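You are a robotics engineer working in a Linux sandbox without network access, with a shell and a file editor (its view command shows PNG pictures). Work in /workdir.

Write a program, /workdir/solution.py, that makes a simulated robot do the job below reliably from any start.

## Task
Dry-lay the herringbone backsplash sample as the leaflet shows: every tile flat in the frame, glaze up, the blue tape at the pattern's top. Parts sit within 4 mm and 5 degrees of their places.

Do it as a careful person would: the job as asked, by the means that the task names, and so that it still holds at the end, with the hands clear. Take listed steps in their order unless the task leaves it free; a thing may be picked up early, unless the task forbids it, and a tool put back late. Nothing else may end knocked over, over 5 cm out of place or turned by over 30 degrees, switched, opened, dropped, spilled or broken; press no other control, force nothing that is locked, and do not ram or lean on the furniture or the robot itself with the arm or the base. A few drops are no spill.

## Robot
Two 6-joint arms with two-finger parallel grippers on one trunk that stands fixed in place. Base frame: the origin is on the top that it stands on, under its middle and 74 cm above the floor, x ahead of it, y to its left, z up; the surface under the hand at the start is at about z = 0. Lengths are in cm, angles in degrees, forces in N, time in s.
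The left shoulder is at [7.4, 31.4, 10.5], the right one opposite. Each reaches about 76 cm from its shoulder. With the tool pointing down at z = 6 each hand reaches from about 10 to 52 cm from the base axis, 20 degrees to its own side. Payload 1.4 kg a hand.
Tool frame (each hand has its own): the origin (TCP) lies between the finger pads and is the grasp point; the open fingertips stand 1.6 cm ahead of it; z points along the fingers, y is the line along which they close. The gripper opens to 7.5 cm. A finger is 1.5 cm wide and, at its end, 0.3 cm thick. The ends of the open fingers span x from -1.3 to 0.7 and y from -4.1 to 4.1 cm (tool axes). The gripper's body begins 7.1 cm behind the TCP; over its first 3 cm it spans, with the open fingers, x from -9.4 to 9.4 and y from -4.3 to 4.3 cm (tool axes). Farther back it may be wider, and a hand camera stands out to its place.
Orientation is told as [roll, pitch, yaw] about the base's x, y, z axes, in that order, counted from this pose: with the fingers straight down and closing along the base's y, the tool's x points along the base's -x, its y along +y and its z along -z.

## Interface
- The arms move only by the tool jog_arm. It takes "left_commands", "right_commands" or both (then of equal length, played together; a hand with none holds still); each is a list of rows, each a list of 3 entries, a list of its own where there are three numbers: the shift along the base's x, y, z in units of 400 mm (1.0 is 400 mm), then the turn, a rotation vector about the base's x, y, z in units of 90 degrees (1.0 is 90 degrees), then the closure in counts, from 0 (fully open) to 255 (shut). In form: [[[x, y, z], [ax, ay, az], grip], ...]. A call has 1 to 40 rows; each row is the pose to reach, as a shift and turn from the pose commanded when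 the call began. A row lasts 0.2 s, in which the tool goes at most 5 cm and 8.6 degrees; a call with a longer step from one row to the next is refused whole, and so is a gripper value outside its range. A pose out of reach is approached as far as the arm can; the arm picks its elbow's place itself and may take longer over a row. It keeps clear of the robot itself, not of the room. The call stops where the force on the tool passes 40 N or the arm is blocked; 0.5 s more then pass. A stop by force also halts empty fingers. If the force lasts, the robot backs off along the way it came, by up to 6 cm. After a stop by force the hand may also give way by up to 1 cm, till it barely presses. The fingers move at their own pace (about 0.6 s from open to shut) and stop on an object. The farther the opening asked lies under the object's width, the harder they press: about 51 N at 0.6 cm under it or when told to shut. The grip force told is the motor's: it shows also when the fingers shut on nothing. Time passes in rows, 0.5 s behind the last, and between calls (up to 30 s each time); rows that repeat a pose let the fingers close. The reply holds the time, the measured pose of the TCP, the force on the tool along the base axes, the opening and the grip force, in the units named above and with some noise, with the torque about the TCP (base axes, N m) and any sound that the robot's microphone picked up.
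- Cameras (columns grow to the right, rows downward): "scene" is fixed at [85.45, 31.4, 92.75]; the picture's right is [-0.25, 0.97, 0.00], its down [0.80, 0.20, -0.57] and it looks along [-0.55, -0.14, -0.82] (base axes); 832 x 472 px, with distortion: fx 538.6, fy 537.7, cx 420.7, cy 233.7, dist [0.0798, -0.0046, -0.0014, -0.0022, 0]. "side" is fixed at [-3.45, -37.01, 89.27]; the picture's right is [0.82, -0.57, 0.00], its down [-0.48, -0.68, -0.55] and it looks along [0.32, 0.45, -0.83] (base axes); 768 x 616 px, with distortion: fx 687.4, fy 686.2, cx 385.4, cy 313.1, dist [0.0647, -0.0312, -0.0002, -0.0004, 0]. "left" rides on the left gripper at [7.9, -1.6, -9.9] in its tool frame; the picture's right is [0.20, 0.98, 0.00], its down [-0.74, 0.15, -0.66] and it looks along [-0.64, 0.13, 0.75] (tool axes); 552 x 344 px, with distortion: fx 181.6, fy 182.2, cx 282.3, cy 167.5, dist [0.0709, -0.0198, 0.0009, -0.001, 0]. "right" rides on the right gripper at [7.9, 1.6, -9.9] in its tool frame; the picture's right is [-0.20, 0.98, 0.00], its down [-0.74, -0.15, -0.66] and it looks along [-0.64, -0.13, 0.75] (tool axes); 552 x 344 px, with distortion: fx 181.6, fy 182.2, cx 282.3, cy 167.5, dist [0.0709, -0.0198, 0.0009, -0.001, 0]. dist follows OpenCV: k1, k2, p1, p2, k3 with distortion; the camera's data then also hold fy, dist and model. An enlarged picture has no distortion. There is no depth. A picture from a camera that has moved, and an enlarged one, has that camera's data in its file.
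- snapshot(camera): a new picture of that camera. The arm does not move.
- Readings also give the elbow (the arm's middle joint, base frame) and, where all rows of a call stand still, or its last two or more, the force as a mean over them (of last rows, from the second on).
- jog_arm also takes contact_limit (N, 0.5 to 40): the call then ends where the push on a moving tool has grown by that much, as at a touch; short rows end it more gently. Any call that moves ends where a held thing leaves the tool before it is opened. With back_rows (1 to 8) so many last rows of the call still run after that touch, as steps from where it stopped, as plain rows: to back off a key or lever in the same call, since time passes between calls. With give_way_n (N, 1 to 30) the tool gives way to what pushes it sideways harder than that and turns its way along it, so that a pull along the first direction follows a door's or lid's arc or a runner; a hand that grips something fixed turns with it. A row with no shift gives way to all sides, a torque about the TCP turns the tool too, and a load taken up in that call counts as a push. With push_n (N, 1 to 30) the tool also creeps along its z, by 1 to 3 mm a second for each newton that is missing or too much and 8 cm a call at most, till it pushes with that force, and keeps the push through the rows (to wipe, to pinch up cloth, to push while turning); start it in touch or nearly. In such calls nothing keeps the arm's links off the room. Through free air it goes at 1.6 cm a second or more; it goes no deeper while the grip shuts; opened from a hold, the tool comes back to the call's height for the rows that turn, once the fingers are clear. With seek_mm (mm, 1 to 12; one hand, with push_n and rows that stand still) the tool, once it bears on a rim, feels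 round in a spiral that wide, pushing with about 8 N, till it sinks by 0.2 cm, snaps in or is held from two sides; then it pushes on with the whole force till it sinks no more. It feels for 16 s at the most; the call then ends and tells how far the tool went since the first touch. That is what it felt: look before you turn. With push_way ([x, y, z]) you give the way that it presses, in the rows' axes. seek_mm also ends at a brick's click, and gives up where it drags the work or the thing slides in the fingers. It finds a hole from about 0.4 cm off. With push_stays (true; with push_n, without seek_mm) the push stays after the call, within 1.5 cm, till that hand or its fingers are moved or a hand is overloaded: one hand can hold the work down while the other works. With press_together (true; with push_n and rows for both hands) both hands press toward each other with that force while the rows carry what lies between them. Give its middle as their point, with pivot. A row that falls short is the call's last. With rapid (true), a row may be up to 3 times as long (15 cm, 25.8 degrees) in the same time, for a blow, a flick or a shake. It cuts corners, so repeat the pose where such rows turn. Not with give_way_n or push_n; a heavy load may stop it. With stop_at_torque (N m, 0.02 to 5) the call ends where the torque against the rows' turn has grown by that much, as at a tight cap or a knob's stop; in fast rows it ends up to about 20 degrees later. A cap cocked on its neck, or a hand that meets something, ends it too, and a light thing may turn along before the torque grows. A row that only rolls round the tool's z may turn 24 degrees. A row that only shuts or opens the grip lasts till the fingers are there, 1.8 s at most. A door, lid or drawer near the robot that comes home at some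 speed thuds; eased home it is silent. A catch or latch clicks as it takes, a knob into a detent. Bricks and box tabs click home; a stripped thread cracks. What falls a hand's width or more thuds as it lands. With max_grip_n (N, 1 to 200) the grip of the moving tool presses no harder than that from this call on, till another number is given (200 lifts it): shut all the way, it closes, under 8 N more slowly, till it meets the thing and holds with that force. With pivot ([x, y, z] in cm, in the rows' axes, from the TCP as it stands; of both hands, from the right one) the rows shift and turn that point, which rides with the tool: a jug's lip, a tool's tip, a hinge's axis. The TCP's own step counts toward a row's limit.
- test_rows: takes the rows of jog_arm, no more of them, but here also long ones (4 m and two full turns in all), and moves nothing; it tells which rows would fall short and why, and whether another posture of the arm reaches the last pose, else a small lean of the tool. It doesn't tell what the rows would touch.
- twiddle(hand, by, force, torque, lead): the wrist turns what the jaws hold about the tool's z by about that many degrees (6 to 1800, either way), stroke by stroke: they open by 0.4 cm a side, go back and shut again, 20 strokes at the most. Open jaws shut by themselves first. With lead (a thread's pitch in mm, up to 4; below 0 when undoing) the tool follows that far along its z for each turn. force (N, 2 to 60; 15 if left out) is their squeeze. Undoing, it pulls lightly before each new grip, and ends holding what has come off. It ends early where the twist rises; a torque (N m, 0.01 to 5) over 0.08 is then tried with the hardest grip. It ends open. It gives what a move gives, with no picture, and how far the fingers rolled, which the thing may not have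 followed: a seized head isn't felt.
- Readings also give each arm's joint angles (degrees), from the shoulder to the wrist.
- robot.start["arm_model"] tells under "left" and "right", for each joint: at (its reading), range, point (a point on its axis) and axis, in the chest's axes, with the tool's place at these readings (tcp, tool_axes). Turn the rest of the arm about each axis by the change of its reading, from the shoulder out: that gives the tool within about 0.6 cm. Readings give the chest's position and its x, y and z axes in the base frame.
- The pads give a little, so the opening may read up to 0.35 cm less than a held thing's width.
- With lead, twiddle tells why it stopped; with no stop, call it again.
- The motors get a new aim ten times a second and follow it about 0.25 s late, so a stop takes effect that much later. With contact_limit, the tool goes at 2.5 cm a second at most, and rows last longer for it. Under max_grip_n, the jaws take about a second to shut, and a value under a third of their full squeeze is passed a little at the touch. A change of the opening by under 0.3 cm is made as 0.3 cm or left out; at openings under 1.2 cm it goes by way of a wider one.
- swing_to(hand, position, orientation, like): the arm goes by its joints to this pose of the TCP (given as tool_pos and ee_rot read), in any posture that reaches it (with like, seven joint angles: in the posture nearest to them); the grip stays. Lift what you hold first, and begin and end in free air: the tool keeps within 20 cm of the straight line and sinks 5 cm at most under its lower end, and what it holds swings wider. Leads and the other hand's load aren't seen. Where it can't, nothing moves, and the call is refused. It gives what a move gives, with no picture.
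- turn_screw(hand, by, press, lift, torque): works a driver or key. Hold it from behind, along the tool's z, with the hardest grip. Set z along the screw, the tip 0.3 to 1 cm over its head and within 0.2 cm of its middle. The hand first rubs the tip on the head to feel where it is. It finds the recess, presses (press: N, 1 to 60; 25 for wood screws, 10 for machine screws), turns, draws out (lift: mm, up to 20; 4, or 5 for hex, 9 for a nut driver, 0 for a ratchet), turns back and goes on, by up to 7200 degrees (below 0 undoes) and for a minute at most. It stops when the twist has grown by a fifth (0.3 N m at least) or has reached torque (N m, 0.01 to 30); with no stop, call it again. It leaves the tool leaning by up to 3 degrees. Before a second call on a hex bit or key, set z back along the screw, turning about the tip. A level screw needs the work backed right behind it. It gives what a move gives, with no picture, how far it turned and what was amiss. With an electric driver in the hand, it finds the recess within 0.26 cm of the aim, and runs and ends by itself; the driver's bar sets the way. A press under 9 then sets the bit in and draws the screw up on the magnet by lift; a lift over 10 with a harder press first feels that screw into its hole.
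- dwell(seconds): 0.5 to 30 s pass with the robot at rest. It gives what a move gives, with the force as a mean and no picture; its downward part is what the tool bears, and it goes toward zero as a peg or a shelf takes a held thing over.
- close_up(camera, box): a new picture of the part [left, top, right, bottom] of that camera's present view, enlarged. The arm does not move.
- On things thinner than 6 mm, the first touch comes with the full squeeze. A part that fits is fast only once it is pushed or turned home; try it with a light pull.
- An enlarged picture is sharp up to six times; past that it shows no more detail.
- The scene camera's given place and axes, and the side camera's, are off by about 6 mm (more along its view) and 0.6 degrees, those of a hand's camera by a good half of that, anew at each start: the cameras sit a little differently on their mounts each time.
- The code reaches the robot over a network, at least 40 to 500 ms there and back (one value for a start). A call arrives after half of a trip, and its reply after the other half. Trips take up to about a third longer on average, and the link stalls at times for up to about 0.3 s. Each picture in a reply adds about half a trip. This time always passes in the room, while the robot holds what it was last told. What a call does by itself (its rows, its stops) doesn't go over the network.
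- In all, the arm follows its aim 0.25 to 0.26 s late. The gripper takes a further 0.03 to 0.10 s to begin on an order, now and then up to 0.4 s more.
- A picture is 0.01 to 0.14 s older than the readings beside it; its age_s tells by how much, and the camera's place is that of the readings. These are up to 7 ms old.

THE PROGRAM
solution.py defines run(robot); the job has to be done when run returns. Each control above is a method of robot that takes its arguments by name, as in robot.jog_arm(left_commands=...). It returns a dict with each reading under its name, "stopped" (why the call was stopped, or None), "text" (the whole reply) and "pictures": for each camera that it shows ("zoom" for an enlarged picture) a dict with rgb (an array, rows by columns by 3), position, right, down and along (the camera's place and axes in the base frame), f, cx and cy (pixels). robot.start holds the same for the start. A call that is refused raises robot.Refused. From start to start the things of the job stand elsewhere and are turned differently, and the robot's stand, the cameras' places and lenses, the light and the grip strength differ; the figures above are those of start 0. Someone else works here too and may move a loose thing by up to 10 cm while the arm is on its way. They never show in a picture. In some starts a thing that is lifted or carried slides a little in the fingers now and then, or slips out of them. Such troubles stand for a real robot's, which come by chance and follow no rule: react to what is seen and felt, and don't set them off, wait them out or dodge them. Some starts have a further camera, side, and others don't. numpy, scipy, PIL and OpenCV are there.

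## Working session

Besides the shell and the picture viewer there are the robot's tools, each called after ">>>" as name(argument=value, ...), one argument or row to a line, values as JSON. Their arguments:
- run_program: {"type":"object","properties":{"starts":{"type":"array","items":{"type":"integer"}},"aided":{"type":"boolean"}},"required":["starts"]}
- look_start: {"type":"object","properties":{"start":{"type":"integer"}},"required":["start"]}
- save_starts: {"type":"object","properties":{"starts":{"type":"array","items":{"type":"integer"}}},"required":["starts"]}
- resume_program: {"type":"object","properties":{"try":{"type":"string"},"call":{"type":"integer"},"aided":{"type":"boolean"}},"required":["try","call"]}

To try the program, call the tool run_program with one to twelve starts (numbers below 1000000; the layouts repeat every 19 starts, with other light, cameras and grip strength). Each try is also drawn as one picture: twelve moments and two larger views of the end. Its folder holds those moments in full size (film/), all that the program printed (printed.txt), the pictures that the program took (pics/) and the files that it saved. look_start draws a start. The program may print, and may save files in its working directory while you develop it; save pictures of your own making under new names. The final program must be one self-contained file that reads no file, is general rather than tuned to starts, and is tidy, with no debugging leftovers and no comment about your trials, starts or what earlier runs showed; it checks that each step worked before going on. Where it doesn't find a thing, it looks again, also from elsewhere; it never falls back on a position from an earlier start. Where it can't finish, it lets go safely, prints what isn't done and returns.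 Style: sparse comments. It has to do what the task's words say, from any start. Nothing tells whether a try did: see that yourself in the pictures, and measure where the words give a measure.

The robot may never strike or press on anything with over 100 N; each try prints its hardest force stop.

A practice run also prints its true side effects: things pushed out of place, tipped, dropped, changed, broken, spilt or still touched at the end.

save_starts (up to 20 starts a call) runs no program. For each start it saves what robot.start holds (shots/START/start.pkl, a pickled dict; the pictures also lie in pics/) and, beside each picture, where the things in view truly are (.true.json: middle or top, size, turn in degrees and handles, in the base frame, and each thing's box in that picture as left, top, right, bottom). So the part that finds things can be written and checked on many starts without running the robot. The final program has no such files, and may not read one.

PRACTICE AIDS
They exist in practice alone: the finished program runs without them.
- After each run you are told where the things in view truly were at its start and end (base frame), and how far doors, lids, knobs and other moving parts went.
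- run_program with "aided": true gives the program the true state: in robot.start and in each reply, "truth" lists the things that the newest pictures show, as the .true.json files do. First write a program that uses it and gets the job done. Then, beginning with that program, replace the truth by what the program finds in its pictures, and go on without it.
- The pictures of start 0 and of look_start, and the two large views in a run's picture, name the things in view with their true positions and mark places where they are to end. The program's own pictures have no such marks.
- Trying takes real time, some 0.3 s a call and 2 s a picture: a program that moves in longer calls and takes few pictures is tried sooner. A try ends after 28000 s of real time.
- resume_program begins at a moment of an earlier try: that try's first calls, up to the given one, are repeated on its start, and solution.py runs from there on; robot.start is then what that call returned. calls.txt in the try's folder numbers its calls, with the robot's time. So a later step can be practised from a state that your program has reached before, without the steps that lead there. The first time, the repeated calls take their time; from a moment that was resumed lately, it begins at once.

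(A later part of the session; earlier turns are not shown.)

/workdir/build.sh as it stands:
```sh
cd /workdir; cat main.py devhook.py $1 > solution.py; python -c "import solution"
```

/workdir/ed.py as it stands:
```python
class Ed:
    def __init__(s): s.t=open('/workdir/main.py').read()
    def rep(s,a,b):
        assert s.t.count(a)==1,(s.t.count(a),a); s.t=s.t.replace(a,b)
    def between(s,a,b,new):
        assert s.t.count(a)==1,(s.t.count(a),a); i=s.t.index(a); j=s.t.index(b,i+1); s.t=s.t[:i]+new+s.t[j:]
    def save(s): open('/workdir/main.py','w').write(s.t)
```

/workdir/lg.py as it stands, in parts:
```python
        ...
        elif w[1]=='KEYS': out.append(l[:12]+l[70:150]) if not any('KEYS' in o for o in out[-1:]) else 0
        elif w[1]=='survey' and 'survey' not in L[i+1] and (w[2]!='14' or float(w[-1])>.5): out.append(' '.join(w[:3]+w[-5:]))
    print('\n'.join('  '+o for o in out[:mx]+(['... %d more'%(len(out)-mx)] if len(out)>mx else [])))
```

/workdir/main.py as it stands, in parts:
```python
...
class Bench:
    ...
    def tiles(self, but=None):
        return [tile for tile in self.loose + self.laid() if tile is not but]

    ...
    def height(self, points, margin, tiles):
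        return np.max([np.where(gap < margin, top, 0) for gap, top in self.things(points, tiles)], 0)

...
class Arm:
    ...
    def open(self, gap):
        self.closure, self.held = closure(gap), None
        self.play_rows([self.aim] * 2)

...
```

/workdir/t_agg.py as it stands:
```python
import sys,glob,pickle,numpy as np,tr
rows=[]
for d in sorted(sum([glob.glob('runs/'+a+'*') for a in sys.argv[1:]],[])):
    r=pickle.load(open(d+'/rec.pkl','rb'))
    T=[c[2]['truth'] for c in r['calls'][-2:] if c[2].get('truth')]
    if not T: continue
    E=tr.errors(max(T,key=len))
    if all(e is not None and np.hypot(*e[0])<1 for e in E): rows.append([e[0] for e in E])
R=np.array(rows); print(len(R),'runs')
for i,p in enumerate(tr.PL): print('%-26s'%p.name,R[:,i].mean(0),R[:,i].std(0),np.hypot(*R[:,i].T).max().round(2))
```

View /workdir/viz/z.png

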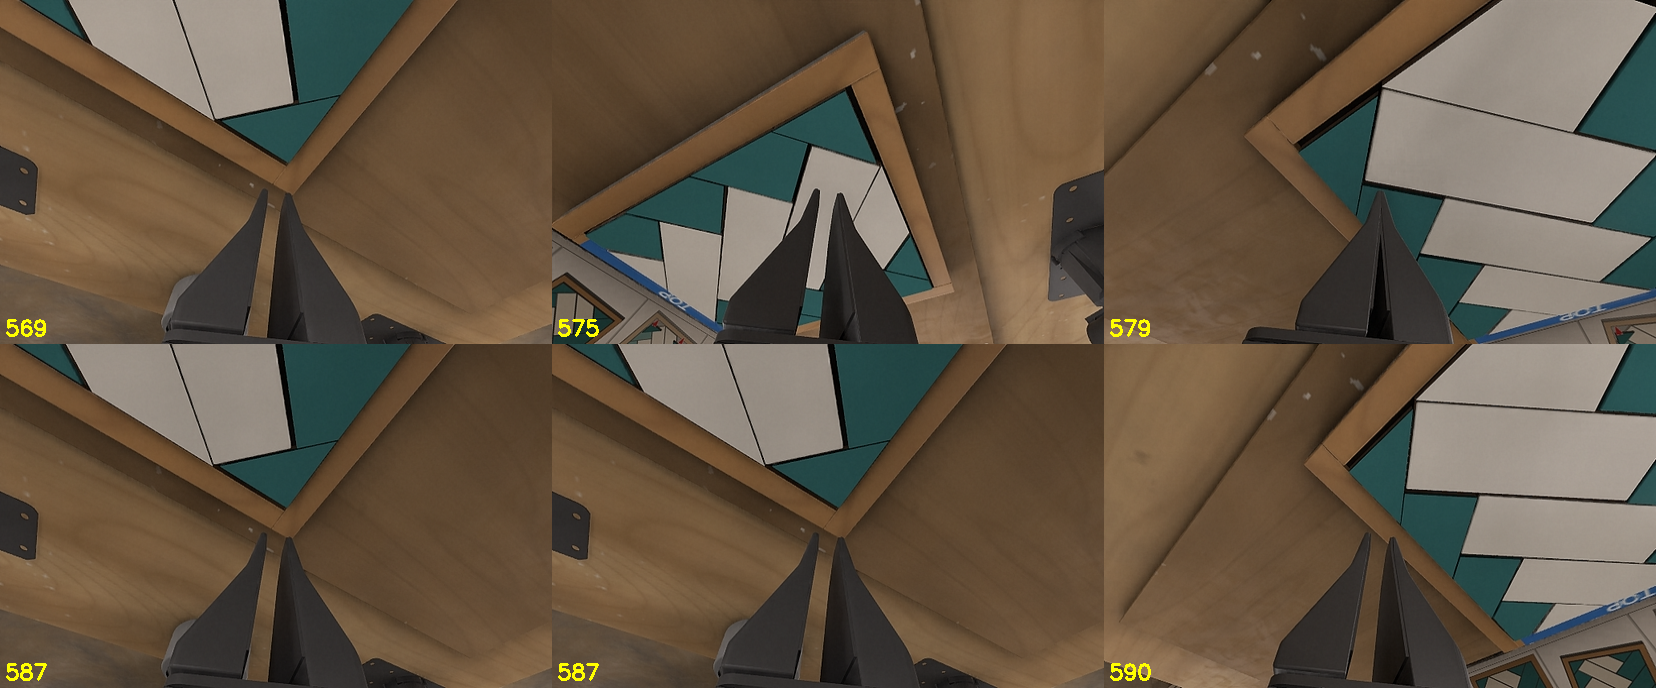

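```bash
cd /workdir && python - <<'EOF'
from ed import Ed
e=Ed()
e.between('''        lane = P[:, None] + np.linspace(-1.2, 0, 4)''','''        z = z if tile.flat''','''        lane = P[:, None] + np.linspace(-1.3, -.6, 3)[:, None] * ways[:, None]
        z = bench.height(lane, .68, bench.tiles(tile)).max(1) + .25
''')
e.save()
EOF
grep -l "slipped" runs/*/log.txt; python - <<'EOF'
import glob,re,numpy as np
for d in sorted(glob.glob('/workdir/runs/01[5-9]*')+glob.glob('/workdir/runs/023*')):
    try: L=[l.split() for l in open(d+'/log.txt')]
    except Exception: continue
    s=[(w[0],float(w[w.index('slid')+1])) for w in L if 'slid' in w]+[(w[0],float(w[3])) for w in L if len(w)>3 and w[1]=='staged']
    big=[x for x in s if x[1]>.13]
    print(d[14:],len(s),big[:8],len(big))
EOF
```

```text
015_start0 0 [] 0
015_start2 0 [] 0
015_start5 0 [] 0
016_start1 0 [] 0
016_start13 0 [] 0
016_start5 0 [] 0
017_start4 0 [] 0
017_start8 0 [] 0
018_start0 0 [] 0
018_start13 0 [] 0Traceback (most recent call last):
  File "<stdin>", line 5, in <module>
ValueError: could not convert string to float: 'in'
```

```bash
cd /workdir && cat > t_slid.py <<'EOF'
import glob,re,sys,numpy as np
for d in sorted(sum([glob.glob('/workdir/runs/'+a+'*') for a in sys.argv[1:]],[])):
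    try: L=open(d+'/log.txt').read().split('\n')
    except Exception: continue
    ev=[]; prev=None; n=0
    for l in L:
        w=l.split()
        if len(w)>1 and w[1]=='grip': prev=None; n+=1
        if len(w)>1 and w[1]=='held':
            v=np.array([float(x) for x in re.findall(r'-?\d+\.?\d*(?:e-?\d+)?',l.split('tip')[1])])
            if prev is not None and len(v)==6:
                dv=v-prev; dv[3:]=(dv[3:]+180)%360-180
                if np.abs(dv[:3]).max()>.15 or np.abs(dv[3:]).max()>2: ev.append((w[0],dv.round(1).tolist()))
            prev=v if len(v)==6 else None
    print(d[14:],n,'grips',len(ev),ev[:4])
EOF
python t_slid.py 015 016 017 018 019 023 | cut -c1-260
```

```text
015_start0 5 grips 1 [('158', [-0.2, -0.0, 0.1, 0.0, 0.6, 0.2])]
015_start2 4 grips 2 [('346', [-0.2, -0.0, 0.1, 0.0, 1.0, 0.1]), ('365', [0.3, -0.1, 0.2, -0.0, 1.8, -0.2])]
015_start5 6 grips 1 [('160', [-0.1, 0.0, 0.2, 0.1, -0.2, -0.0])]
016_start1 0 grips 0 []
016_start13 0 grips 0 []
016_start5 0 grips 0 []
017_start4 0 grips 0 []
017_start8 0 grips 0 []
018_start0 43 grips 1 [('171', [-0.2, -0.0, 0.1, 0.0, 1.0, 0.2])]
018_start13 20 grips 1 [('664', [0.0, 0.0, -0.0, 0.1, 2.4, 0.4])]
018_start2 44 grips 76 [('353', [-0.2, -0.0, 0.1, 0.0, 0.4, 0.1]), ('370', [0.3, -0.1, 0.2, -0.0, 2.0, -0.3]), ('395', [-0.2, 0.0, 0.1, -0.1, 0.9, -0.1]), ('858', [-0.1, 0.0, 0.0, 0.2, -5.7, -0.1])]
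019_start0 29 grips 1 [('187', [-0.2, 0.0, 0.1, 0.1, 1.3, 0.1])]
019_start13 19 grips 3 [('117', [-0.4, -0.1, 0.2, 0.1, 4.1, 1.4]), ('381', [-0.2, -0.0, 0.1, -0.2, 1.1, 0.1]), ('397', [-0.2, -0.0, -0.1, -0.1, -1.3, -0.4])]
019_start2 19 grips 1 [('167', [-0.2, -0.0, 0.1, 0.0, 0.6, 0.2])]
019_start3 20 grips 1 [('119', [0.4, -0.1, 0.2, -0.1, 1.9, -0.3])]
019_start7 7 grips 2 [('130', [0.3, -0.0, 0.2, -0.1, 2.1, -0.1]), ('168', [-0.2, -0.0, 0.1, 0.1, 1.2, -0.0])]
019_start9 4 grips 1 [('578', [0.0, 0.0, 0.0, -0.1, 2.3, 0.3])]
023_start0 18 grips 1 [('183', [-0.2, 0.0, 0.1, 0.0, 1.1, 0.1])]
023_start20 19 grips 1 [('171', [-0.2, -0.0, 0.2, 0.1, 1.3, -0.1])]
023_start23 20 grips 3 [('178', [0.3, -0.1, 0.2, -0.1, 2.1, -0.0]), ('398', [-0.0, 0.0, 0.0, -0.1, 2.2, -0.0]), ('424', [-0.2, -0.0, -0.1, -0.1, -1.1, -0.3])]
023_start24 22 grips 0 []
023_start7 19 grips 3 [('149', [-0.1, -0.0, 0.2, 0.1, 0.5, 0.1]), ('154', [0.0, 0.0, -0.2, -0.1, -0.3, -0.0]), ('178', [-0.2, -0.0, 0.1, 0.1, 1.6, -0.0])]
023_start9 20 grips 3 [('170', [0.2, -0.1, 0.2, -0.1, 2.4, -0.2]), ('172', [-0.3, 0.1, -0.3, 0.0, -2.3, 0.3]), ('188', [0.2, 0.0, 0.1, -0.1, 1.1, -0.1])]
```

```bash
cd /workdir && sh build.sh
```

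```text
(no output)
```

>>> run_program(
  starts=[11,12,14,15,16,17,18,25,29],
  aided=true,
)

```text
start 11: the program ran to its end; ended at 1063 s after 673 calls; force stops 0; side effects: none; picture: runs/024_start11/film.png
truly, at the start (base frame, cm): tile sample frame middle [34.5, 14.5, 2.1], turned -90.0 degrees; white triangle tile middle [21.1, 54.3, 1.4], turned 173.0 degrees; teal triangle tile middle [50.1, 44.6, 1.4], turned 163.0 degrees; teal cut tile middle [36.8, -22.4, 1.4], turned -30.0 degrees; white cut tile middle [38.5, 37.7, 1.4], turned -90.0 degrees; teal cut tile middle [38.5, -7.4, 1.4], turned -90.0 degrees; teal cut tile middle [46.5, -4.9, 1.4], turned -90.0 degrees; white whole tile middle [30.5, 37.7, 1.4], turned -90.0 degrees; teal cut tile middle [19.8, 38.3, 1.4], turned 28.0 degrees; teal cut tile middle [49.4, -14.5, 1.4], turned 124.0 degrees; white whole tile middle [30.5, -8.7, 1.4], turned -90.0 degrees; teal cut tile middle [22.5, -6.8, 1.4], turned -90.0 degrees; white cut tile middle [46.5, 35.2, 1.4], turned -90.0 degrees; teal triangle tile middle [24.1, -21.3, 1.4], turned -30.0 degrees; teal triangle tile middle [42.7, 55.1, 1.4], turned -69.0 degrees; tile parts board middle [34.5, 14.5, 0.5], turned -90.0 degrees
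truly, at the end (base frame, cm): tile sample frame middle [34.5, 14.5, 2.1], turned -90.0 degrees; white triangle tile middle [46.8, 9.2, 3.0], turned 46.0 degrees; teal triangle tile middle [23.6, 5.3, 3.0], turned 135.0 degrees; teal cut tile middle [43.8, 5.2, 3.0], turned -46.0 degrees; white cut tile middle [43.3, 12.8, 3.0], turned 45.0 degrees; teal cut tile middle [33.7, 22.5, 3.0], turned -45.0 degrees; teal cut tile middle [30.2, 4.8, 3.0], turned -45.0 degrees; white whole tile middle [29.2, 12.9, 3.0], turned -135.0 degrees; teal cut tile middle [40.8, 22.4, 3.0], turned -45.0 degrees; teal cut tile middle [37.1, 4.9, 3.0], turned -45.0 degrees; white whole tile middle [36.3, 12.9, 3.0], turned 45.0 degrees; teal cut tile middle [27.0, 22.1, 3.0], turned -45.0 degrees; white cut tile middle [23.9, 14.4, 3.0], turned 45.0 degrees; teal triangle tile middle [45.5, 23.8, 3.0], turned -45.0 degrees; teal triangle tile middle [22.3, 19.8, 3.0], turned -44.0 degrees; tile parts board middle [34.5, 14.5, 0.5], turned -90.0 degrees
Every tile is laid and checked.

start 12: the program ran to its end; ended at 1171 s after 712 calls; force stops 0; side effects: none; picture: runs/024_start12/film.png
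truly, at the start (base frame, cm): tile sample frame middle [34.5, -25.5, 2.1], turned -90.0 degrees; white triangle tile middle [23.5, 18.5, 1.4], turned 47.0 degrees; teal triangle tile middle [46.5, 6.8, 1.4], turned -90.0 degrees; teal cut tile middle [41.8, -62.5, 1.4], turned 155.0 degrees; white cut tile middle [38.5, -2.3, 1.4], turned -90.0 degrees; teal cut tile middle [38.5, -47.4, 1.4], turned -90.0 degrees; teal cut tile middle [46.5, -44.9, 1.4], turned -90.0 degrees; white whole tile middle [30.5, -2.3, 1.4], turned -90.0 degrees; teal cut tile middle [10.0, -9.8, 0.5], turned -61.0 degrees; teal cut tile middle [51.3, -57.8, 1.4], turned -98.0 degrees; white whole tile middle [30.5, -48.7, 1.4], turned -90.0 degrees; teal cut tile middle [19.8, -46.8, 1.4], turned 152.0 degrees; white cut tile middle [46.5, -4.8, 1.4], turned -90.0 degrees; teal triangle tile middle [21.6, -63.6, 1.4], turned -168.0 degrees; teal triangle tile middle [38.5, 13.1, 1.4], turned -168.0 degrees; tile parts board middle [34.5, -25.5, 0.5], turned -90.0 degrees
truly, at the end (base frame, cm): tile sample frame middle [34.5, -25.5, 2.1], turned -90.0 degrees; white triangle tile middle [46.8, -30.9, 3.0], turned 46.0 degrees; teal triangle tile middle [45.5, -16.3, 3.0], turned -45.0 degrees; teal cut tile middle [43.8, -34.9, 3.0], turned -45.0 degrees; white cut tile middle [43.3, -27.3, 3.0], turned 45.0 degrees; teal cut tile middle [33.6, -17.6, 3.0], turned -45.0 degrees; teal cut tile middle [30.0, -35.3, 3.0], turned -45.0 degrees; white whole tile middle [29.2, -27.3, 3.0], turned -135.0 degrees; teal cut tile middle [40.6, -17.6, 3.0], turned -45.0 degrees; teal cut tile middle [37.1, -35.3, 3.0], turned -45.0 degrees; white whole tile middle [36.3, -27.3, 3.0],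 turned 45.0 degrees; teal cut tile middle [27.0, -18.1, 3.0], turned -45.0 degrees; white cut tile middle [24.0, -25.4, 3.0], turned 45.0 degrees; teal triangle tile middle [23.5, -34.9, 3.0], turned 135.0 degrees; teal triangle tile middle [22.2, -20.3, 3.0], turned -45.0 degrees; tile parts board middle [34.5, -25.5, 0.5], turned -90.0 degrees
Every tile is laid and checked.

start 14: the program ran to its end; ended at 1122 s after 686 calls; force stops 0; side effects: none; picture: runs/024_start14/film.png
truly, at the start (base frame, cm): tile sample frame middle [34.5, 14.5, 2.1], turned -90.0 degrees; white triangle tile middle [10.2, 48.0, 0.5], turned 107.0 degrees; teal triangle tile middle [45.9, 57.8, 1.4], turned -32.0 degrees; teal cut tile middle [37.7, -25.6, 1.4], turned 87.0 degrees; white cut tile middle [38.5, 37.7, 1.4], turned -90.0 degrees; teal cut tile middle [38.5, -7.4, 1.4], turned -90.0 degrees; teal cut tile middle [46.5, -4.9, 1.4], turned -90.0 degrees; white whole tile middle [30.5, 37.7, 1.4], turned -90.0 degrees; teal cut tile middle [18.5, 36.0, 1.4], turned -116.0 degrees; teal cut tile middle [46.5, -15.3, 1.4], turned -90.0 degrees; white whole tile middle [30.5, -8.7, 1.4], turned -90.0 degrees; teal cut tile middle [15.0, -5.7, 1.2], turned -132.0 degrees; white cut tile middle [46.5, 35.2, 1.4], turned -90.0 degrees; teal triangle tile middle [19.9, -20.7, 1.4], turned 167.0 degrees; teal triangle tile middle [35.4, 58.4, 1.4], turned -54.0 degrees; tile parts board middle [34.5, 14.5, 0.5], turned -90.0 degrees
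truly, at the end (base frame, cm): tile sample frame middle [34.5, 14.5, 2.1], turned -90.0 degrees; white triangle tile middle [46.9, 9.2, 3.0], turned 45.0 degrees; teal triangle tile middle [23.6, 5.2, 3.0], turned 135.0 degrees; teal cut tile middle [43.8, 5.3, 3.0], turned -45.0 degrees; white cut tile middle [43.3, 12.8, 3.0], turned 45.0 degrees; teal cut tile middle [40.8, 22.5, 3.0], turned -45.0 degrees; teal cut tile middle [30.1, 4.8, 3.0], turned -45.0 degrees; white whole tile middle [36.3, 12.8, 3.0], turned -135.0 degrees; teal cut tile middle [33.8, 22.4, 3.0], turned -45.0 degrees; teal cut tile middle [37.1, 4.9, 3.0], turned -45.0 degrees; white whole tile middle [29.3, 12.9, 3.0], turned 45.0 degrees; teal cut tile middle [27.1, 22.0, 3.0], turned -45.0 degrees; white cut tile middle [24.0, 14.5, 3.0], turned 45.0 degrees; teal triangle tile middle [45.6, 23.8, 3.0], turned -45.0 degrees; teal triangle tile middle [22.2, 19.8, 3.0], turned -45.0 degrees; tile parts board middle [34.5, 14.5, 0.5], turned -90.0 degrees
Every tile is laid and checked.

start 15: the program ran to its end; ended at 1179 s after 672 calls; force stops 0; side effects: none; picture: runs/024_start15/film.png
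truly, at the start (base frame, cm): tile sample frame middle [34.5, 14.5, 2.1], turned -90.0 degrees; white triangle tile middle [24.7, 51.8, 1.4], turned -72.0 degrees; teal triangle tile middle [50.3, 54.8, 1.4], turned 31.0 degrees; teal cut tile middle [43.8, -25.4, 1.4], turned 44.0 degrees; white cut tile middle [38.5, 37.7, 1.4], turned -90.0 degrees; teal cut tile middle [38.5, -7.4, 1.4], turned -90.0 degrees; teal cut tile middle [46.5, -4.9, 1.4], turned -90.0 degrees; white whole tile middle [30.5, 37.7, 1.4], turned -90.0 degrees; teal cut tile middle [22.5, 36.4, 1.4], turned -90.0 degrees; teal cut tile middle [53.1, -16.4, 1.1], turned -102.0 degrees; white whole tile middle [30.5, -8.7, 1.4], turned -90.0 degrees; teal cut tile middle [22.5, -6.8, 1.4], turned -90.0 degrees; white cut tile middle [46.5, 35.2, 1.4], turned -90.0 degrees; teal triangle tile middle [17.1, -19.0, 1.4], turned 96.0 degrees; teal triangle tile middle [40.2, 56.4, 1.4], turned 28.0 degrees; tile parts board middle [34.5, 14.5, 0.5], turned -90.0 degrees
truly, at the end (base frame, cm): tile sample frame middle [34.5, 14.5, 2.1], turned -90.0 degrees; white triangle tile middle [46.8, 9.3, 3.0], turned 45.0 degrees; teal triangle tile middle [45.6, 23.8, 3.0], turned -45.0 degrees; teal cut tile middle [43.8, 5.3, 3.0], turned -45.0 degrees; white cut tile middle [43.4, 12.8, 3.0], turned 45.0 degrees; teal cut tile middle [33.8, 22.4, 3.0], turned -45.0 degrees; teal cut tile middle [30.2, 4.8, 3.0], turned -45.0 degrees; white whole tile middle [36.4, 12.9, 3.0], turned 45.0 degrees; teal cut tile middle [40.8, 22.5, 3.0], turned -45.0 degrees; teal cut tile middle [37.2, 4.8, 3.0], turned -45.0 degrees; white whole tile middle [29.3, 12.8, 3.0], turned 45.0 degrees; teal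 cut tile middle [27.1, 22.0, 3.0], turned -45.0 degrees; white cut tile middle [24.0, 14.4, 3.0], turned 45.0 degrees; teal triangle tile middle [23.7, 5.2, 3.0], turned 135.0 degrees; teal triangle tile middle [22.3, 19.8, 3.0], turned -45.0 degrees; tile parts board middle [34.5, 14.5, 0.5], turned -90.0 degrees
Every tile is laid and checked.

start 16: the program ran to its end; ended at 1181 s after 643 calls; force stops 0; side effects: none; picture: runs/024_start16/film.png
truly, at the start (base frame, cm): tile sample frame middle [34.5, 14.5, 2.1], turned -90.0 degrees; white triangle tile middle [21.4, 57.6, 1.4], turned 155.0 degrees; teal triangle tile middle [52.5, 53.0, 1.3], turned 99.0 degrees; teal cut tile middle [38.5, -19.7, 1.4], turned -90.0 degrees; white cut tile middle [38.5, 37.7, 1.4], turned -90.0 degrees; teal cut tile middle [38.5, -7.4, 1.4], turned -90.0 degrees; teal cut tile middle [46.5, -4.9, 1.4], turned -90.0 degrees; white whole tile middle [30.5, 37.7, 1.4], turned -90.0 degrees; teal cut tile middle [18.5, 40.6, 1.4], turned 158.0 degrees; teal cut tile middle [46.5, -15.3, 1.4], turned -90.0 degrees; white whole tile middle [30.5, -8.7, 1.4], turned -90.0 degrees; teal cut tile middle [22.5, -6.8, 1.4], turned -90.0 degrees; white cut tile middle [46.5, 35.2, 1.4], turned -90.0 degrees; teal triangle tile middle [13.7, -19.5, 0.5], turned -168.0 degrees; teal triangle tile middle [42.3, 55.2, 1.4], turned 76.0 degrees; tile parts board middle [34.5, 14.5, 0.5], turned -90.0 degrees
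truly, at the end (base frame, cm): tile sample frame middle [34.5, 14.5, 2.1], turned -90.0 degrees; white triangle tile middle [46.8, 9.2, 3.0], turned 45.0 degrees; teal triangle tile middle [45.6, 23.8, 3.0], turned -45.0 degrees; teal cut tile middle [43.7, 5.3, 3.0], turned -45.0 degrees; white cut tile middle [43.3, 12.8, 3.0], turned 45.0 degrees; teal cut tile middle [33.8, 22.4, 3.0], turned -45.0 degrees; teal cut tile middle [37.2, 4.8, 3.0], turned -45.0 degrees; white whole tile middle [36.4, 12.8, 3.0], turned -135.0 degrees; teal cut tile middle [40.7, 22.5, 3.0], turned -45.0 degrees; teal cut tile middle [30.1, 4.8, 3.0], turned -45.0 degrees; white whole tile middle [29.2, 12.9, 3.0], turned 45.0 degrees; teal cut tile middle [27.0, 22.0, 3.0], turned -45.0 degrees; white cut tile middle [23.9, 14.4, 3.0], turned 45.0 degrees; teal triangle tile middle [23.6, 5.2, 3.0], turned 135.0 degrees; teal triangle tile middle [22.3, 19.8, 3.0], turned -45.0 degrees; tile parts board middle [34.5, 14.5, 0.5], turned -90.0 degrees
Every tile is laid and checked.

start 17: the program ran to its end; ended at 1447 s after 724 calls; force stops 0; side effects: none; picture: runs/024_start17/film.png
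truly, at the start (base frame, cm): tile sample frame middle [33.4, 15.2, 2.1], turned -90.0 degrees; white triangle tile middle [23.5, 56.2, 1.4], turned 162.0 degrees; teal triangle tile middle [52.9, 51.2, 0.9], turned -68.0 degrees; teal cut tile middle [36.5, -23.0, 1.4], turned 67.0 degrees; white cut tile middle [37.6, 38.3, 1.4], turned -90.0 degrees; teal cut tile middle [37.3, -6.7, 1.4], turned -90.0 degrees; teal cut tile middle [45.3, -4.3, 1.4], turned -90.0 degrees; white whole tile middle [29.6, 38.5, 1.4], turned -90.0 degrees; teal cut tile middle [18.1, 40.1, 1.4], turned 92.0 degrees; teal cut tile middle [51.2, -15.7, 1.4], turned 77.0 degrees; white whole tile middle [29.3, -8.0, 1.4], turned -90.0 degrees; teal cut tile middle [21.3, -6.1, 1.4], turned -90.0 degrees; white cut tile middle [45.6, 35.8, 1.4], turned -90.0 degrees; teal triangle tile middle [25.2, -23.9, 1.4], turned -163.0 degrees; teal triangle tile middle [41.8, 58.6, 1.4], turned -107.0 degrees; tile parts board middle [33.4, 15.2, 0.5], turned -90.0 degrees
truly, at the end (base frame, cm): tile sample frame middle [33.4, 15.2, 2.1], turned -90.0 degrees; white triangle tile middle [45.7, 9.7, 3.0], turned 45.0 degrees; teal triangle tile middle [44.5, 24.5, 3.0], turned -46.0 degrees; teal cut tile middle [42.5, 5.9, 3.0], turned -45.0 degrees; white cut tile middle [42.1, 13.4, 3.0], turned 44.0 degrees; teal cut tile middle [39.7, 23.1, 3.0], turned -45.0 degrees; teal cut tile middle [29.0, 5.5, 3.0], turned -45.0 degrees; white whole tile middle [28.1, 13.5, 3.0], turned 45.0 degrees; teal cut tile middle [32.6, 23.1, 3.0], turned -45.0 degrees; teal cut tile middle [36.0, 5.4, 3.0], turned -45.0 degrees; white whole tile middle [35.2, 13.5, 3.0], turned 44.0 degrees; teal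 cut tile middle [26.0, 22.7, 3.0], turned -45.0 degrees; white cut tile middle [22.8, 15.1, 3.0], turned 45.0 degrees; teal triangle tile middle [22.4, 5.9, 3.0], turned 135.0 degrees; teal triangle tile middle [21.2, 20.5, 3.0], turned -45.0 degrees; tile parts board middle [33.4, 15.2, 0.5], turned -90.0 degrees
Every tile is laid and checked.

start 18: the program ran to its end; ended at 841 s after 574 calls; force stops 0; side effects: none; picture: runs/024_start18/film.png
truly, at the start (base frame, cm): tile sample frame middle [34.5, -25.5, 2.1], turned -90.0 degrees; white triangle tile middle [28.5, 18.6, 1.4], turned 151.0 degrees; teal triangle tile middle [54.0, 5.2, 0.5], turned -92.0 degrees; teal cut tile middle [37.2, -66.3, 1.4], turned 89.0 degrees; white cut tile middle [38.5, -2.3, 1.4], turned -90.0 degrees; teal cut tile middle [38.5, -47.4, 1.4], turned -90.0 degrees; teal cut tile middle [46.5, -44.9, 1.4], turned -90.0 degrees; white whole tile middle [30.5, -2.3, 1.4], turned -90.0 degrees; teal cut tile middle [22.5, -3.6, 1.4], turned -90.0 degrees; teal cut tile middle [46.5, -55.3, 1.4], turned -90.0 degrees; white whole tile middle [30.5, -48.7, 1.4], turned -90.0 degrees; teal cut tile middle [19.7, -44.4, 1.4], turned -152.0 degrees; white cut tile middle [46.5, -4.8, 1.4], turned -90.0 degrees; teal triangle tile middle [3.6, -45.2, 0.5], turned -76.0 degrees; teal triangle tile middle [43.3, 16.5, 1.4], turned 45.0 degrees; black bar pull middle [23.0, 55.0, 8.5], turned -95.0 degrees
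truly, at the end (base frame, cm): tile sample frame middle [34.5, -25.5, 2.1], turned -90.0 degrees; white triangle tile middle [46.8, -30.8, 3.0], turned 45.0 degrees; teal triangle tile middle [23.5, -34.8, 3.0], turned 135.0 degrees; teal cut tile middle [43.7, -34.7, 3.0], turned -45.0 degrees; white cut tile middle [43.3, -27.2, 3.0], turned 45.0 degrees; teal cut tile middle [33.7, -17.5, 3.0], turned -45.0 degrees; teal cut tile middle [30.2, -35.3, 3.0], turned -45.0 degrees; white whole tile middle [36.3, -27.2, 3.0], turned -135.0 degrees; teal cut tile middle [40.7, -17.5, 3.0], turned -45.0 degrees; teal cut tile middle [37.2, -35.2, 3.0], turned -45.0 degrees; white whole tile middle [29.2, -27.2, 3.0], turned 45.0 degrees; teal cut tile middle [27.0, -17.9, 3.0], turned -45.0 degrees; white cut tile middle [24.0, -25.4, 3.0], turned 45.0 degrees; teal triangle tile middle [45.5, -16.2, 3.0], turned -45.0 degrees; teal triangle tile middle [22.2, -20.2, 3.0], turned -45.0 degrees; black bar pull middle [23.0, 55.0, 8.5], turned -95.0 degrees
Every tile is laid and checked.

start 25: the program ran to its end; ended at 1219 s after 720 calls; force stops 0; side effects: none; picture: runs/024_start25/film.png
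truly, at the start (base frame, cm): tile sample frame middle [34.5, -25.5, 2.1], turned -90.0 degrees; white triangle tile middle [26.4, 9.9, 1.4], turned -74.0 degrees; teal triangle tile middle [47.6, 16.5, 1.4], turned 103.0 degrees; teal cut tile middle [38.5, -59.7, 1.4], turned -90.0 degrees; white cut tile middle [38.5, -2.3, 1.4], turned -90.0 degrees; teal cut tile middle [38.5, -47.4, 1.4], turned -90.0 degrees; teal cut tile middle [46.5, -44.9, 1.4], turned -90.0 degrees; white whole tile middle [30.5, -2.3, 1.4], turned -90.0 degrees; teal cut tile middle [22.5, -3.6, 1.4], turned -90.0 degrees; teal cut tile middle [46.5, -55.3, 1.4], turned -90.0 degrees; white whole tile middle [30.5, -48.7, 1.4], turned -90.0 degrees; teal cut tile middle [16.5, -44.2, 1.4], turned -28.0 degrees; white cut tile middle [46.5, -4.8, 1.4], turned -90.0 degrees; teal triangle tile middle [23.8, -61.4, 1.4], turned 136.0 degrees; teal triangle tile middle [40.4, 16.6, 1.4], turned 77.0 degrees; black bar pull middle [23.0, 55.0, 8.5], turned -95.0 degrees
truly, at the end (base frame, cm): tile sample frame middle [34.5, -25.5, 2.1], turned -90.0 degrees; white triangle tile middle [46.6, -30.8, 3.0], turned 44.0 degrees; teal triangle tile middle [45.3, -16.3, 3.0], turned -45.0 degrees; teal cut tile middle [43.6, -34.8, 3.0], turned -45.0 degrees; white cut tile middle [43.3, -27.2, 3.0], turned 45.0 degrees; teal cut tile middle [40.6, -17.6, 3.0], turned -46.0 degrees; teal cut tile middle [30.0, -35.3, 3.0], turned -45.0 degrees; white whole tile middle [29.3, -27.2, 3.0], turned -135.0 degrees; teal cut tile middle [33.6, -17.6, 3.0], turned -45.0 degrees; teal cut tile middle [36.9, -35.2, 3.0], turned -45.0 degrees; white whole tile middle [36.1, -27.3, 3.0], turned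 44.0 degrees; teal cut tile middle [26.9, -18.0, 3.0], turned -45.0 degrees; white cut tile middle [24.0, -25.5, 3.0], turned 45.0 degrees; teal triangle tile middle [23.3, -34.9, 3.0], turned 135.0 degrees; teal triangle tile middle [22.1, -20.3, 3.0], turned -45.0 degrees; black bar pull middle [23.0, 55.0, 8.5], turned -95.0 degrees
Every tile is laid and checked.

start 29: the program ran to its end; ended at 1001 s after 552 calls; force stops 0; side effects: none; picture: runs/024_start29/film.png
truly, at the start (base frame, cm): tile sample frame middle [29.5, 19.5, 2.1], turned -90.0 degrees; white triangle tile middle [18.3, 54.7, 1.4], turned 141.0 degrees; teal triangle tile middle [46.0, 54.6, 1.4], turned 50.0 degrees; teal cut tile middle [36.7, -21.4, 1.4], turned -73.0 degrees; white cut tile middle [33.5, 42.7, 1.4], turned -90.0 degrees; teal cut tile middle [33.5, -2.4, 1.4], turned -90.0 degrees; teal cut tile middle [41.5, 0.1, 1.4], turned -90.0 degrees; white whole tile middle [25.5, 42.7, 1.4], turned -90.0 degrees; teal cut tile middle [17.5, 41.4, 1.4], turned -90.0 degrees; teal cut tile middle [47.7, -11.0, 1.4], turned 43.0 degrees; white whole tile middle [25.5, -3.7, 1.4], turned -90.0 degrees; teal cut tile middle [14.4, -2.1, 1.4], turned 95.0 degrees; white cut tile middle [41.5, 40.2, 1.4], turned -90.0 degrees; teal triangle tile middle [13.8, -16.0, 1.4], turned -60.0 degrees; teal triangle tile middle [36.6, 60.1, 1.4], turned 6.0 degrees; tile parts board middle [29.5, 19.5, 0.5], turned -90.0 degrees
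truly, at the end (base frame, cm): tile sample frame middle [29.5, 19.5, 2.1], turned -90.0 degrees; white triangle tile middle [41.7, 14.3, 3.0], turned 45.0 degrees; teal triangle tile middle [40.5, 28.8, 3.0], turned -45.0 degrees; teal cut tile middle [38.7, 10.2, 3.0], turned -45.0 degrees; white cut tile middle [38.2, 17.8, 3.0], turned 45.0 degrees; teal cut tile middle [28.7, 27.3, 3.0], turned -45.0 degrees; teal cut tile middle [25.1, 9.8, 3.0], turned -45.0 degrees; white whole tile middle [31.2, 17.8, 3.0], turned -136.0 degrees; teal cut tile middle [35.7, 27.4, 3.0], turned -45.0 degrees; teal cut tile middle [32.2, 9.7, 3.0], turned -45.0 degrees; white whole tile middle [24.1, 17.9, 3.0], turned 45.0 degrees; teal cut tile middle [22.0, 27.0, 3.0], turned -45.0 degrees; white cut tile middle [18.8, 19.4, 3.0], turned 45.0 degrees; teal triangle tile middle [18.6, 10.2, 3.0], turned 135.0 degrees; teal triangle tile middle [17.2, 24.8, 3.0], turned -45.0 degrees; tile parts board middle [29.5, 19.5, 0.5], turned -90.0 degrees
Every tile is laid and checked.
```

```bash
cd /workdir && cp main.py old/main_024.py && sed -i "s/float(w\[-1\])>.5)/float(w[-1])>.5) and 'survey' not in ''.join(L[i+1:i+3])/" lg.py && python lg.py 024 14; python t_slid.py 024 | cut -c1-240
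```

```text
===== runs/024_start11 L11 OK maxerr 0.18 maxyaw 1 calls 673  . stagings 9 att 11113020100010
  272 TROUBLE stopped in row 20 (left hand): the held thing left the tool; the commanded pose is now the measured one
  283 rescan 0 5 [('white', 59, array([40.45, 29.17,  3.02]), array([0.01, 0.56]), (0.0))]
  337 TROUBLE stopped in row 4 (left hand): the held thing left the tool; the commanded pose is now the measured one
  347 rescan 0 2 [('teal', 23, array([28.65, 11.21,  3.57]), array([-0., -0.]), (0.06))]
  506 mend True [32.33 12.38  2.78] [ 0.7  -0.71  0.  ] 0.17 -0.03
===== runs/024_start12 L12 OK maxerr 0.13 maxyaw 1 calls 712  . stagings 10 att 21100021010110
  78 TROUBLE it is no longer there
  90 rescan 0 1 [('teal', 22, array([ 34.39, -63.7 ,   1.89]), array([ 0., -0.]), (-0.16))]
  235 TROUBLE it doesn't go in
  300 TROUBLE it doesn't go in
===== runs/024_start14 L14 OK maxerr 0.20 maxyaw 0 calls 686  . stagings 5 att 21020111211001
  105 TROUBLE stopped in row 4 (left hand): the held thing left the tool; the commanded pose is now the measured one
  117 rescan 0 3 [('teal', 22, array([22.32, -4.98,  1.85]), array([ 0., -0.]), (-0.11))]
  465 draw True [14.38 -6.17  1.54] [-0.12 -0.  ] [16.95 -5.4   1.84] [17.06 -5.4   1.9 ] [5.5 0. ]
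  488 rescan 0 1 [('teal', 46, array([16.78, -5.87,  2.01]), array([-0.22, -0.05]), (-0.19))]
  488 draw True [16.78 -5.87  2.01] [-0.22 -0.05] [19.55 -2.02  2.82] [19.88 -1.95  1.9 ] [5.5 0. ]
  510 rescan 0 1 [('teal', 46, array([16.71, -5.83,  2.01]), array([-0.21, -0.03]), (-0.1))]
  510 draw True [16.71 -5.83  2.01] [-0.21 -0.03] [19.59 -2.04  2.74] [19.88 -1.99  1.9 ] [5.5 0. ]
  520 STAY right [-0.95 -0.23  0.11 -0.4   2.34 -0.08] [59.   20.8  99.49 55.22 88.36 -0.59]
  533 rescan 0 1 [('teal', 46, array([18.34, -4.9 ,  1.87]), array([-0., -0.]), (-0.11))]
  576 TROUBLE stopped in row 19 (left hand): the held thing left the tool; the commanded pose is now the measured one
  587 rescan 1 4 []
  587 hunt 43.95 0.89 [30.84  7.64  3.31  0.36 -0.02  0.95] [30.92  7.65  4.47] [-0.  0.] -0.1 guess [30.34  9.16  6.53]
===== runs/024_start15 L15 OK maxerr 0.25 maxyaw 0 calls 672  . stagings 6 att 10214211200010
  79 TROUBLE it is no longer there
  91 rescan 0 2 [('teal', 22, array([ 45.08, -19.16,   1.9 ]), array([0., 0.]), (0.16))]
  206 draw True [ 53.86 -15.48   1.49] [ 0.25 -0.05] [ 52.32 -14.38   1.95] [ 52.06 -14.32   1.9 ] [-5.5  0. ]
  218 STAY right [ 0.91  0.02  0.2   0.17 -2.28  0.65] [ 23.5   42.92  64.91  66.26  84.53 -63.73]
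  231 rescan 0 4 [('teal', 23, array([ 49.32, -15.34,   2.  ]), array([-0.,  0.]), (0.18))]
  361 mend True [38.93 12.03  2.78] [ 0.7  -0.72  0.  ] 0.21 0.02
===== runs/024_start16 L16 OK maxerr 0.17 maxyaw 0 calls 643  . stagings 5 att 11112001000200
  74 survey 13 1.0, 1.0, 1.0] afloat 0.13
  128 rescan 1 4 []
  143 rescan 1 2 []
  162 rescan 0 4 [('teal', 13, array([53.2 , 53.24,  1.6 ]), array([0.48, 0.07]), (-0.35))]
  162 draw True [53.2  53.24  1.6 ] [0.48 0.07] [52.11 52.9   2.23] [51.51 52.81  1.9 ] [-5.31 -1.42]
  185 rescan 0 2 [('teal', 13, array([53.35, 53.08,  1.47]), array([0.44, 0.04]), (-0.02))]
  185 draw True [53.35 53.08  1.47] [0.44 0.04] [52.2  52.83  2.04] [51.71 52.79  1.9 ] [-5.31 -1.42]
  205 rescan 0 2 [('teal', 13, array([53.37, 53.07,  1.43]), array([ 0.4, -0. ]), (0.09))]
  205 draw True [53.37 53.07  1.43] [ 0.4 -0. ] [52.18 53.25  1.94] [51.75 53.25  1.9 ] [-5.31 -1.42]
  227 rescan 0 2 [('teal', 13, array([49.21, 52.11,  1.99]), array([-0., -0.]), (0.18))]
===== runs/024_start17 L17 OK maxerr 0.20 maxyaw 1 calls 724  . stagings 5 att 21101111110211
  122 TROUBLE it is another tile
  134 rescan 0 3 [('teal', 13, array([52.59, 50.99,  1.58]), array([ 0.3 , -0.09]), (0.08))]
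  134 draw True [52.59 50.99  1.58] [ 0.3  -0.09] [51.44 52.37  2.08] [51.11 52.47  1.9 ] [-5.31 -1.42]
  157 rescan 0 4 [('teal', 13, array([52.6 , 51.01,  1.63]), array([ 0.31, -0.07]), (0.12))]
  157 draw True [52.6  51.01  1.63] [ 0.31 -0.07] [51.38 52.33  2.13] [51.02 52.41  1.9 ] [-5.31 -1.42]
  180 rescan 0 4 [('teal', 13, array([52.53, 51.2 ,  1.62]), array([ 0.32, -0.05]), (0.11))]
  180 draw True [52.53 51.2   1.62] [ 0.32 -0.05] [51.21 52.42  2.12] [50.84 52.47  1.9 ] [-5.31 -1.42]
  202 rescan 0 3 [('teal', 13, array([52.51, 51.05,  1.56]), array([ 0.33, -0.03]), (0.03))]
  202 draw True [52.51 51.05  1.56] [ 0.33 -0.03] [51.11 52.17  2.08] [50.74 52.2   1.9 ] [-5.5  0. ]
  225 rescan 0 1 [('teal', 13, array([52.44, 51.57,  1.66]), array([ 0.34, -0.03]), (0.19))]
  225 draw True [52.44 51.57  1.66] [ 0.34 -0.03] [50.92 52.5   2.22] [50.52 52.53  1.9 ] [-5.31 -1.42]
  248 rescan 0 3 [('teal', 13, array([52.48, 51.89,  1.59]), array([0.33, 0.03]), (0.08))]
  248 draw True [52.48 51.89  1.59] [0.33 0.03] [50.89 52.7   2.14] [50.5  52.67  1.9 ] [-5.31 -1.42]
  268 rescan 0 3 [('teal', 13, array([52.62, 52.47,  1.58]), array([0.37, 0.07]), (-0.08))]
  ... 7 more
===== runs/024_start18 L18 OK maxerr 0.18 maxyaw 0 calls 574  . stagings 7 att 10111113111200
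  489 draw False [53.45  5.33  1.02] [0. 0.] [53.45  5.33  1.02] [53.45  5.33  1.02] [2.   3.46]
  512 rescan 0 1 [('teal', 13, array([55.23,  7.69,  1.  ]), array([ 0., -0.]), (0.09))]
===== runs/024_start25 L6 OK maxerr 0.27 maxyaw 1 calls 720  . stagings 4 att 33232242120343
  291 mend True [ 38.85 -19.45   2.78] [0.71 0.71 0.  ] 0.22 -0.0
  369 mend True [ 39.12 -27.72   2.78] [ 0.7  -0.71  0.  ] 0.21 0.01
===== runs/024_start29 L10 OK maxerr 0.19 maxyaw 1 calls 552  . stagings 6 att 11110011100100
  276 mend True [33.96 17.11  2.78] [ 0.7  -0.71  0.  ] 0.21 0.02
  394 TROUBLE stopped in row 19 (left hand): the held thing left the tool; the commanded pose is now the measured one
  405 rescan 0 1 [('teal', 46, array([17.98,  0.75,  2.37]), array([-0.1 ,  0.04]), (-0.13))]
024_start11 25 grips 1 [('167', [0.3, -0.0, 0.2, -0.0, 2.2, -0.2])]
024_start12 24 grips 13 [('219', [0.2, 0.0, -0.1, -0.1, -1.1, -0.2]), ('222', [-0.2, -0.0, 0.1, 0.1, 1.2, 0.1]), ('226', [0.2, 0.0, -0.1, -0.1, -1.1, -0.2]), ('230', [-0.2, -0.0, 0.1, 0.1, 1.2, 0.1])]
024_start14 21 grips 2 [('186', [-0.1, -0.0, 0.2, 0.2, -0.0, -0.0]), ('213', [0.2, -0.0, 0.2, -0.1, 2.2, -0.1])]
024_start15 20 grips 0 []
024_start16 19 grips 1 [('263', [0.3, -0.0, 0.2, 0.0, 1.7, -0.2])]
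024_start17 20 grips 0 []
024_start18 21 grips 2 [('373', [-0.2, 0.0, 0.1, -0.2, 0.9, 0.1]), ('375', [0.2, 0.0, -0.1, 0.2, -1.2, -0.1])]
024_start25 18 grips 1 [('527', [-0.2, -0.0, -0.1, -0.1, -1.2, -0.3])]
024_start29 20 grips 0 []
```

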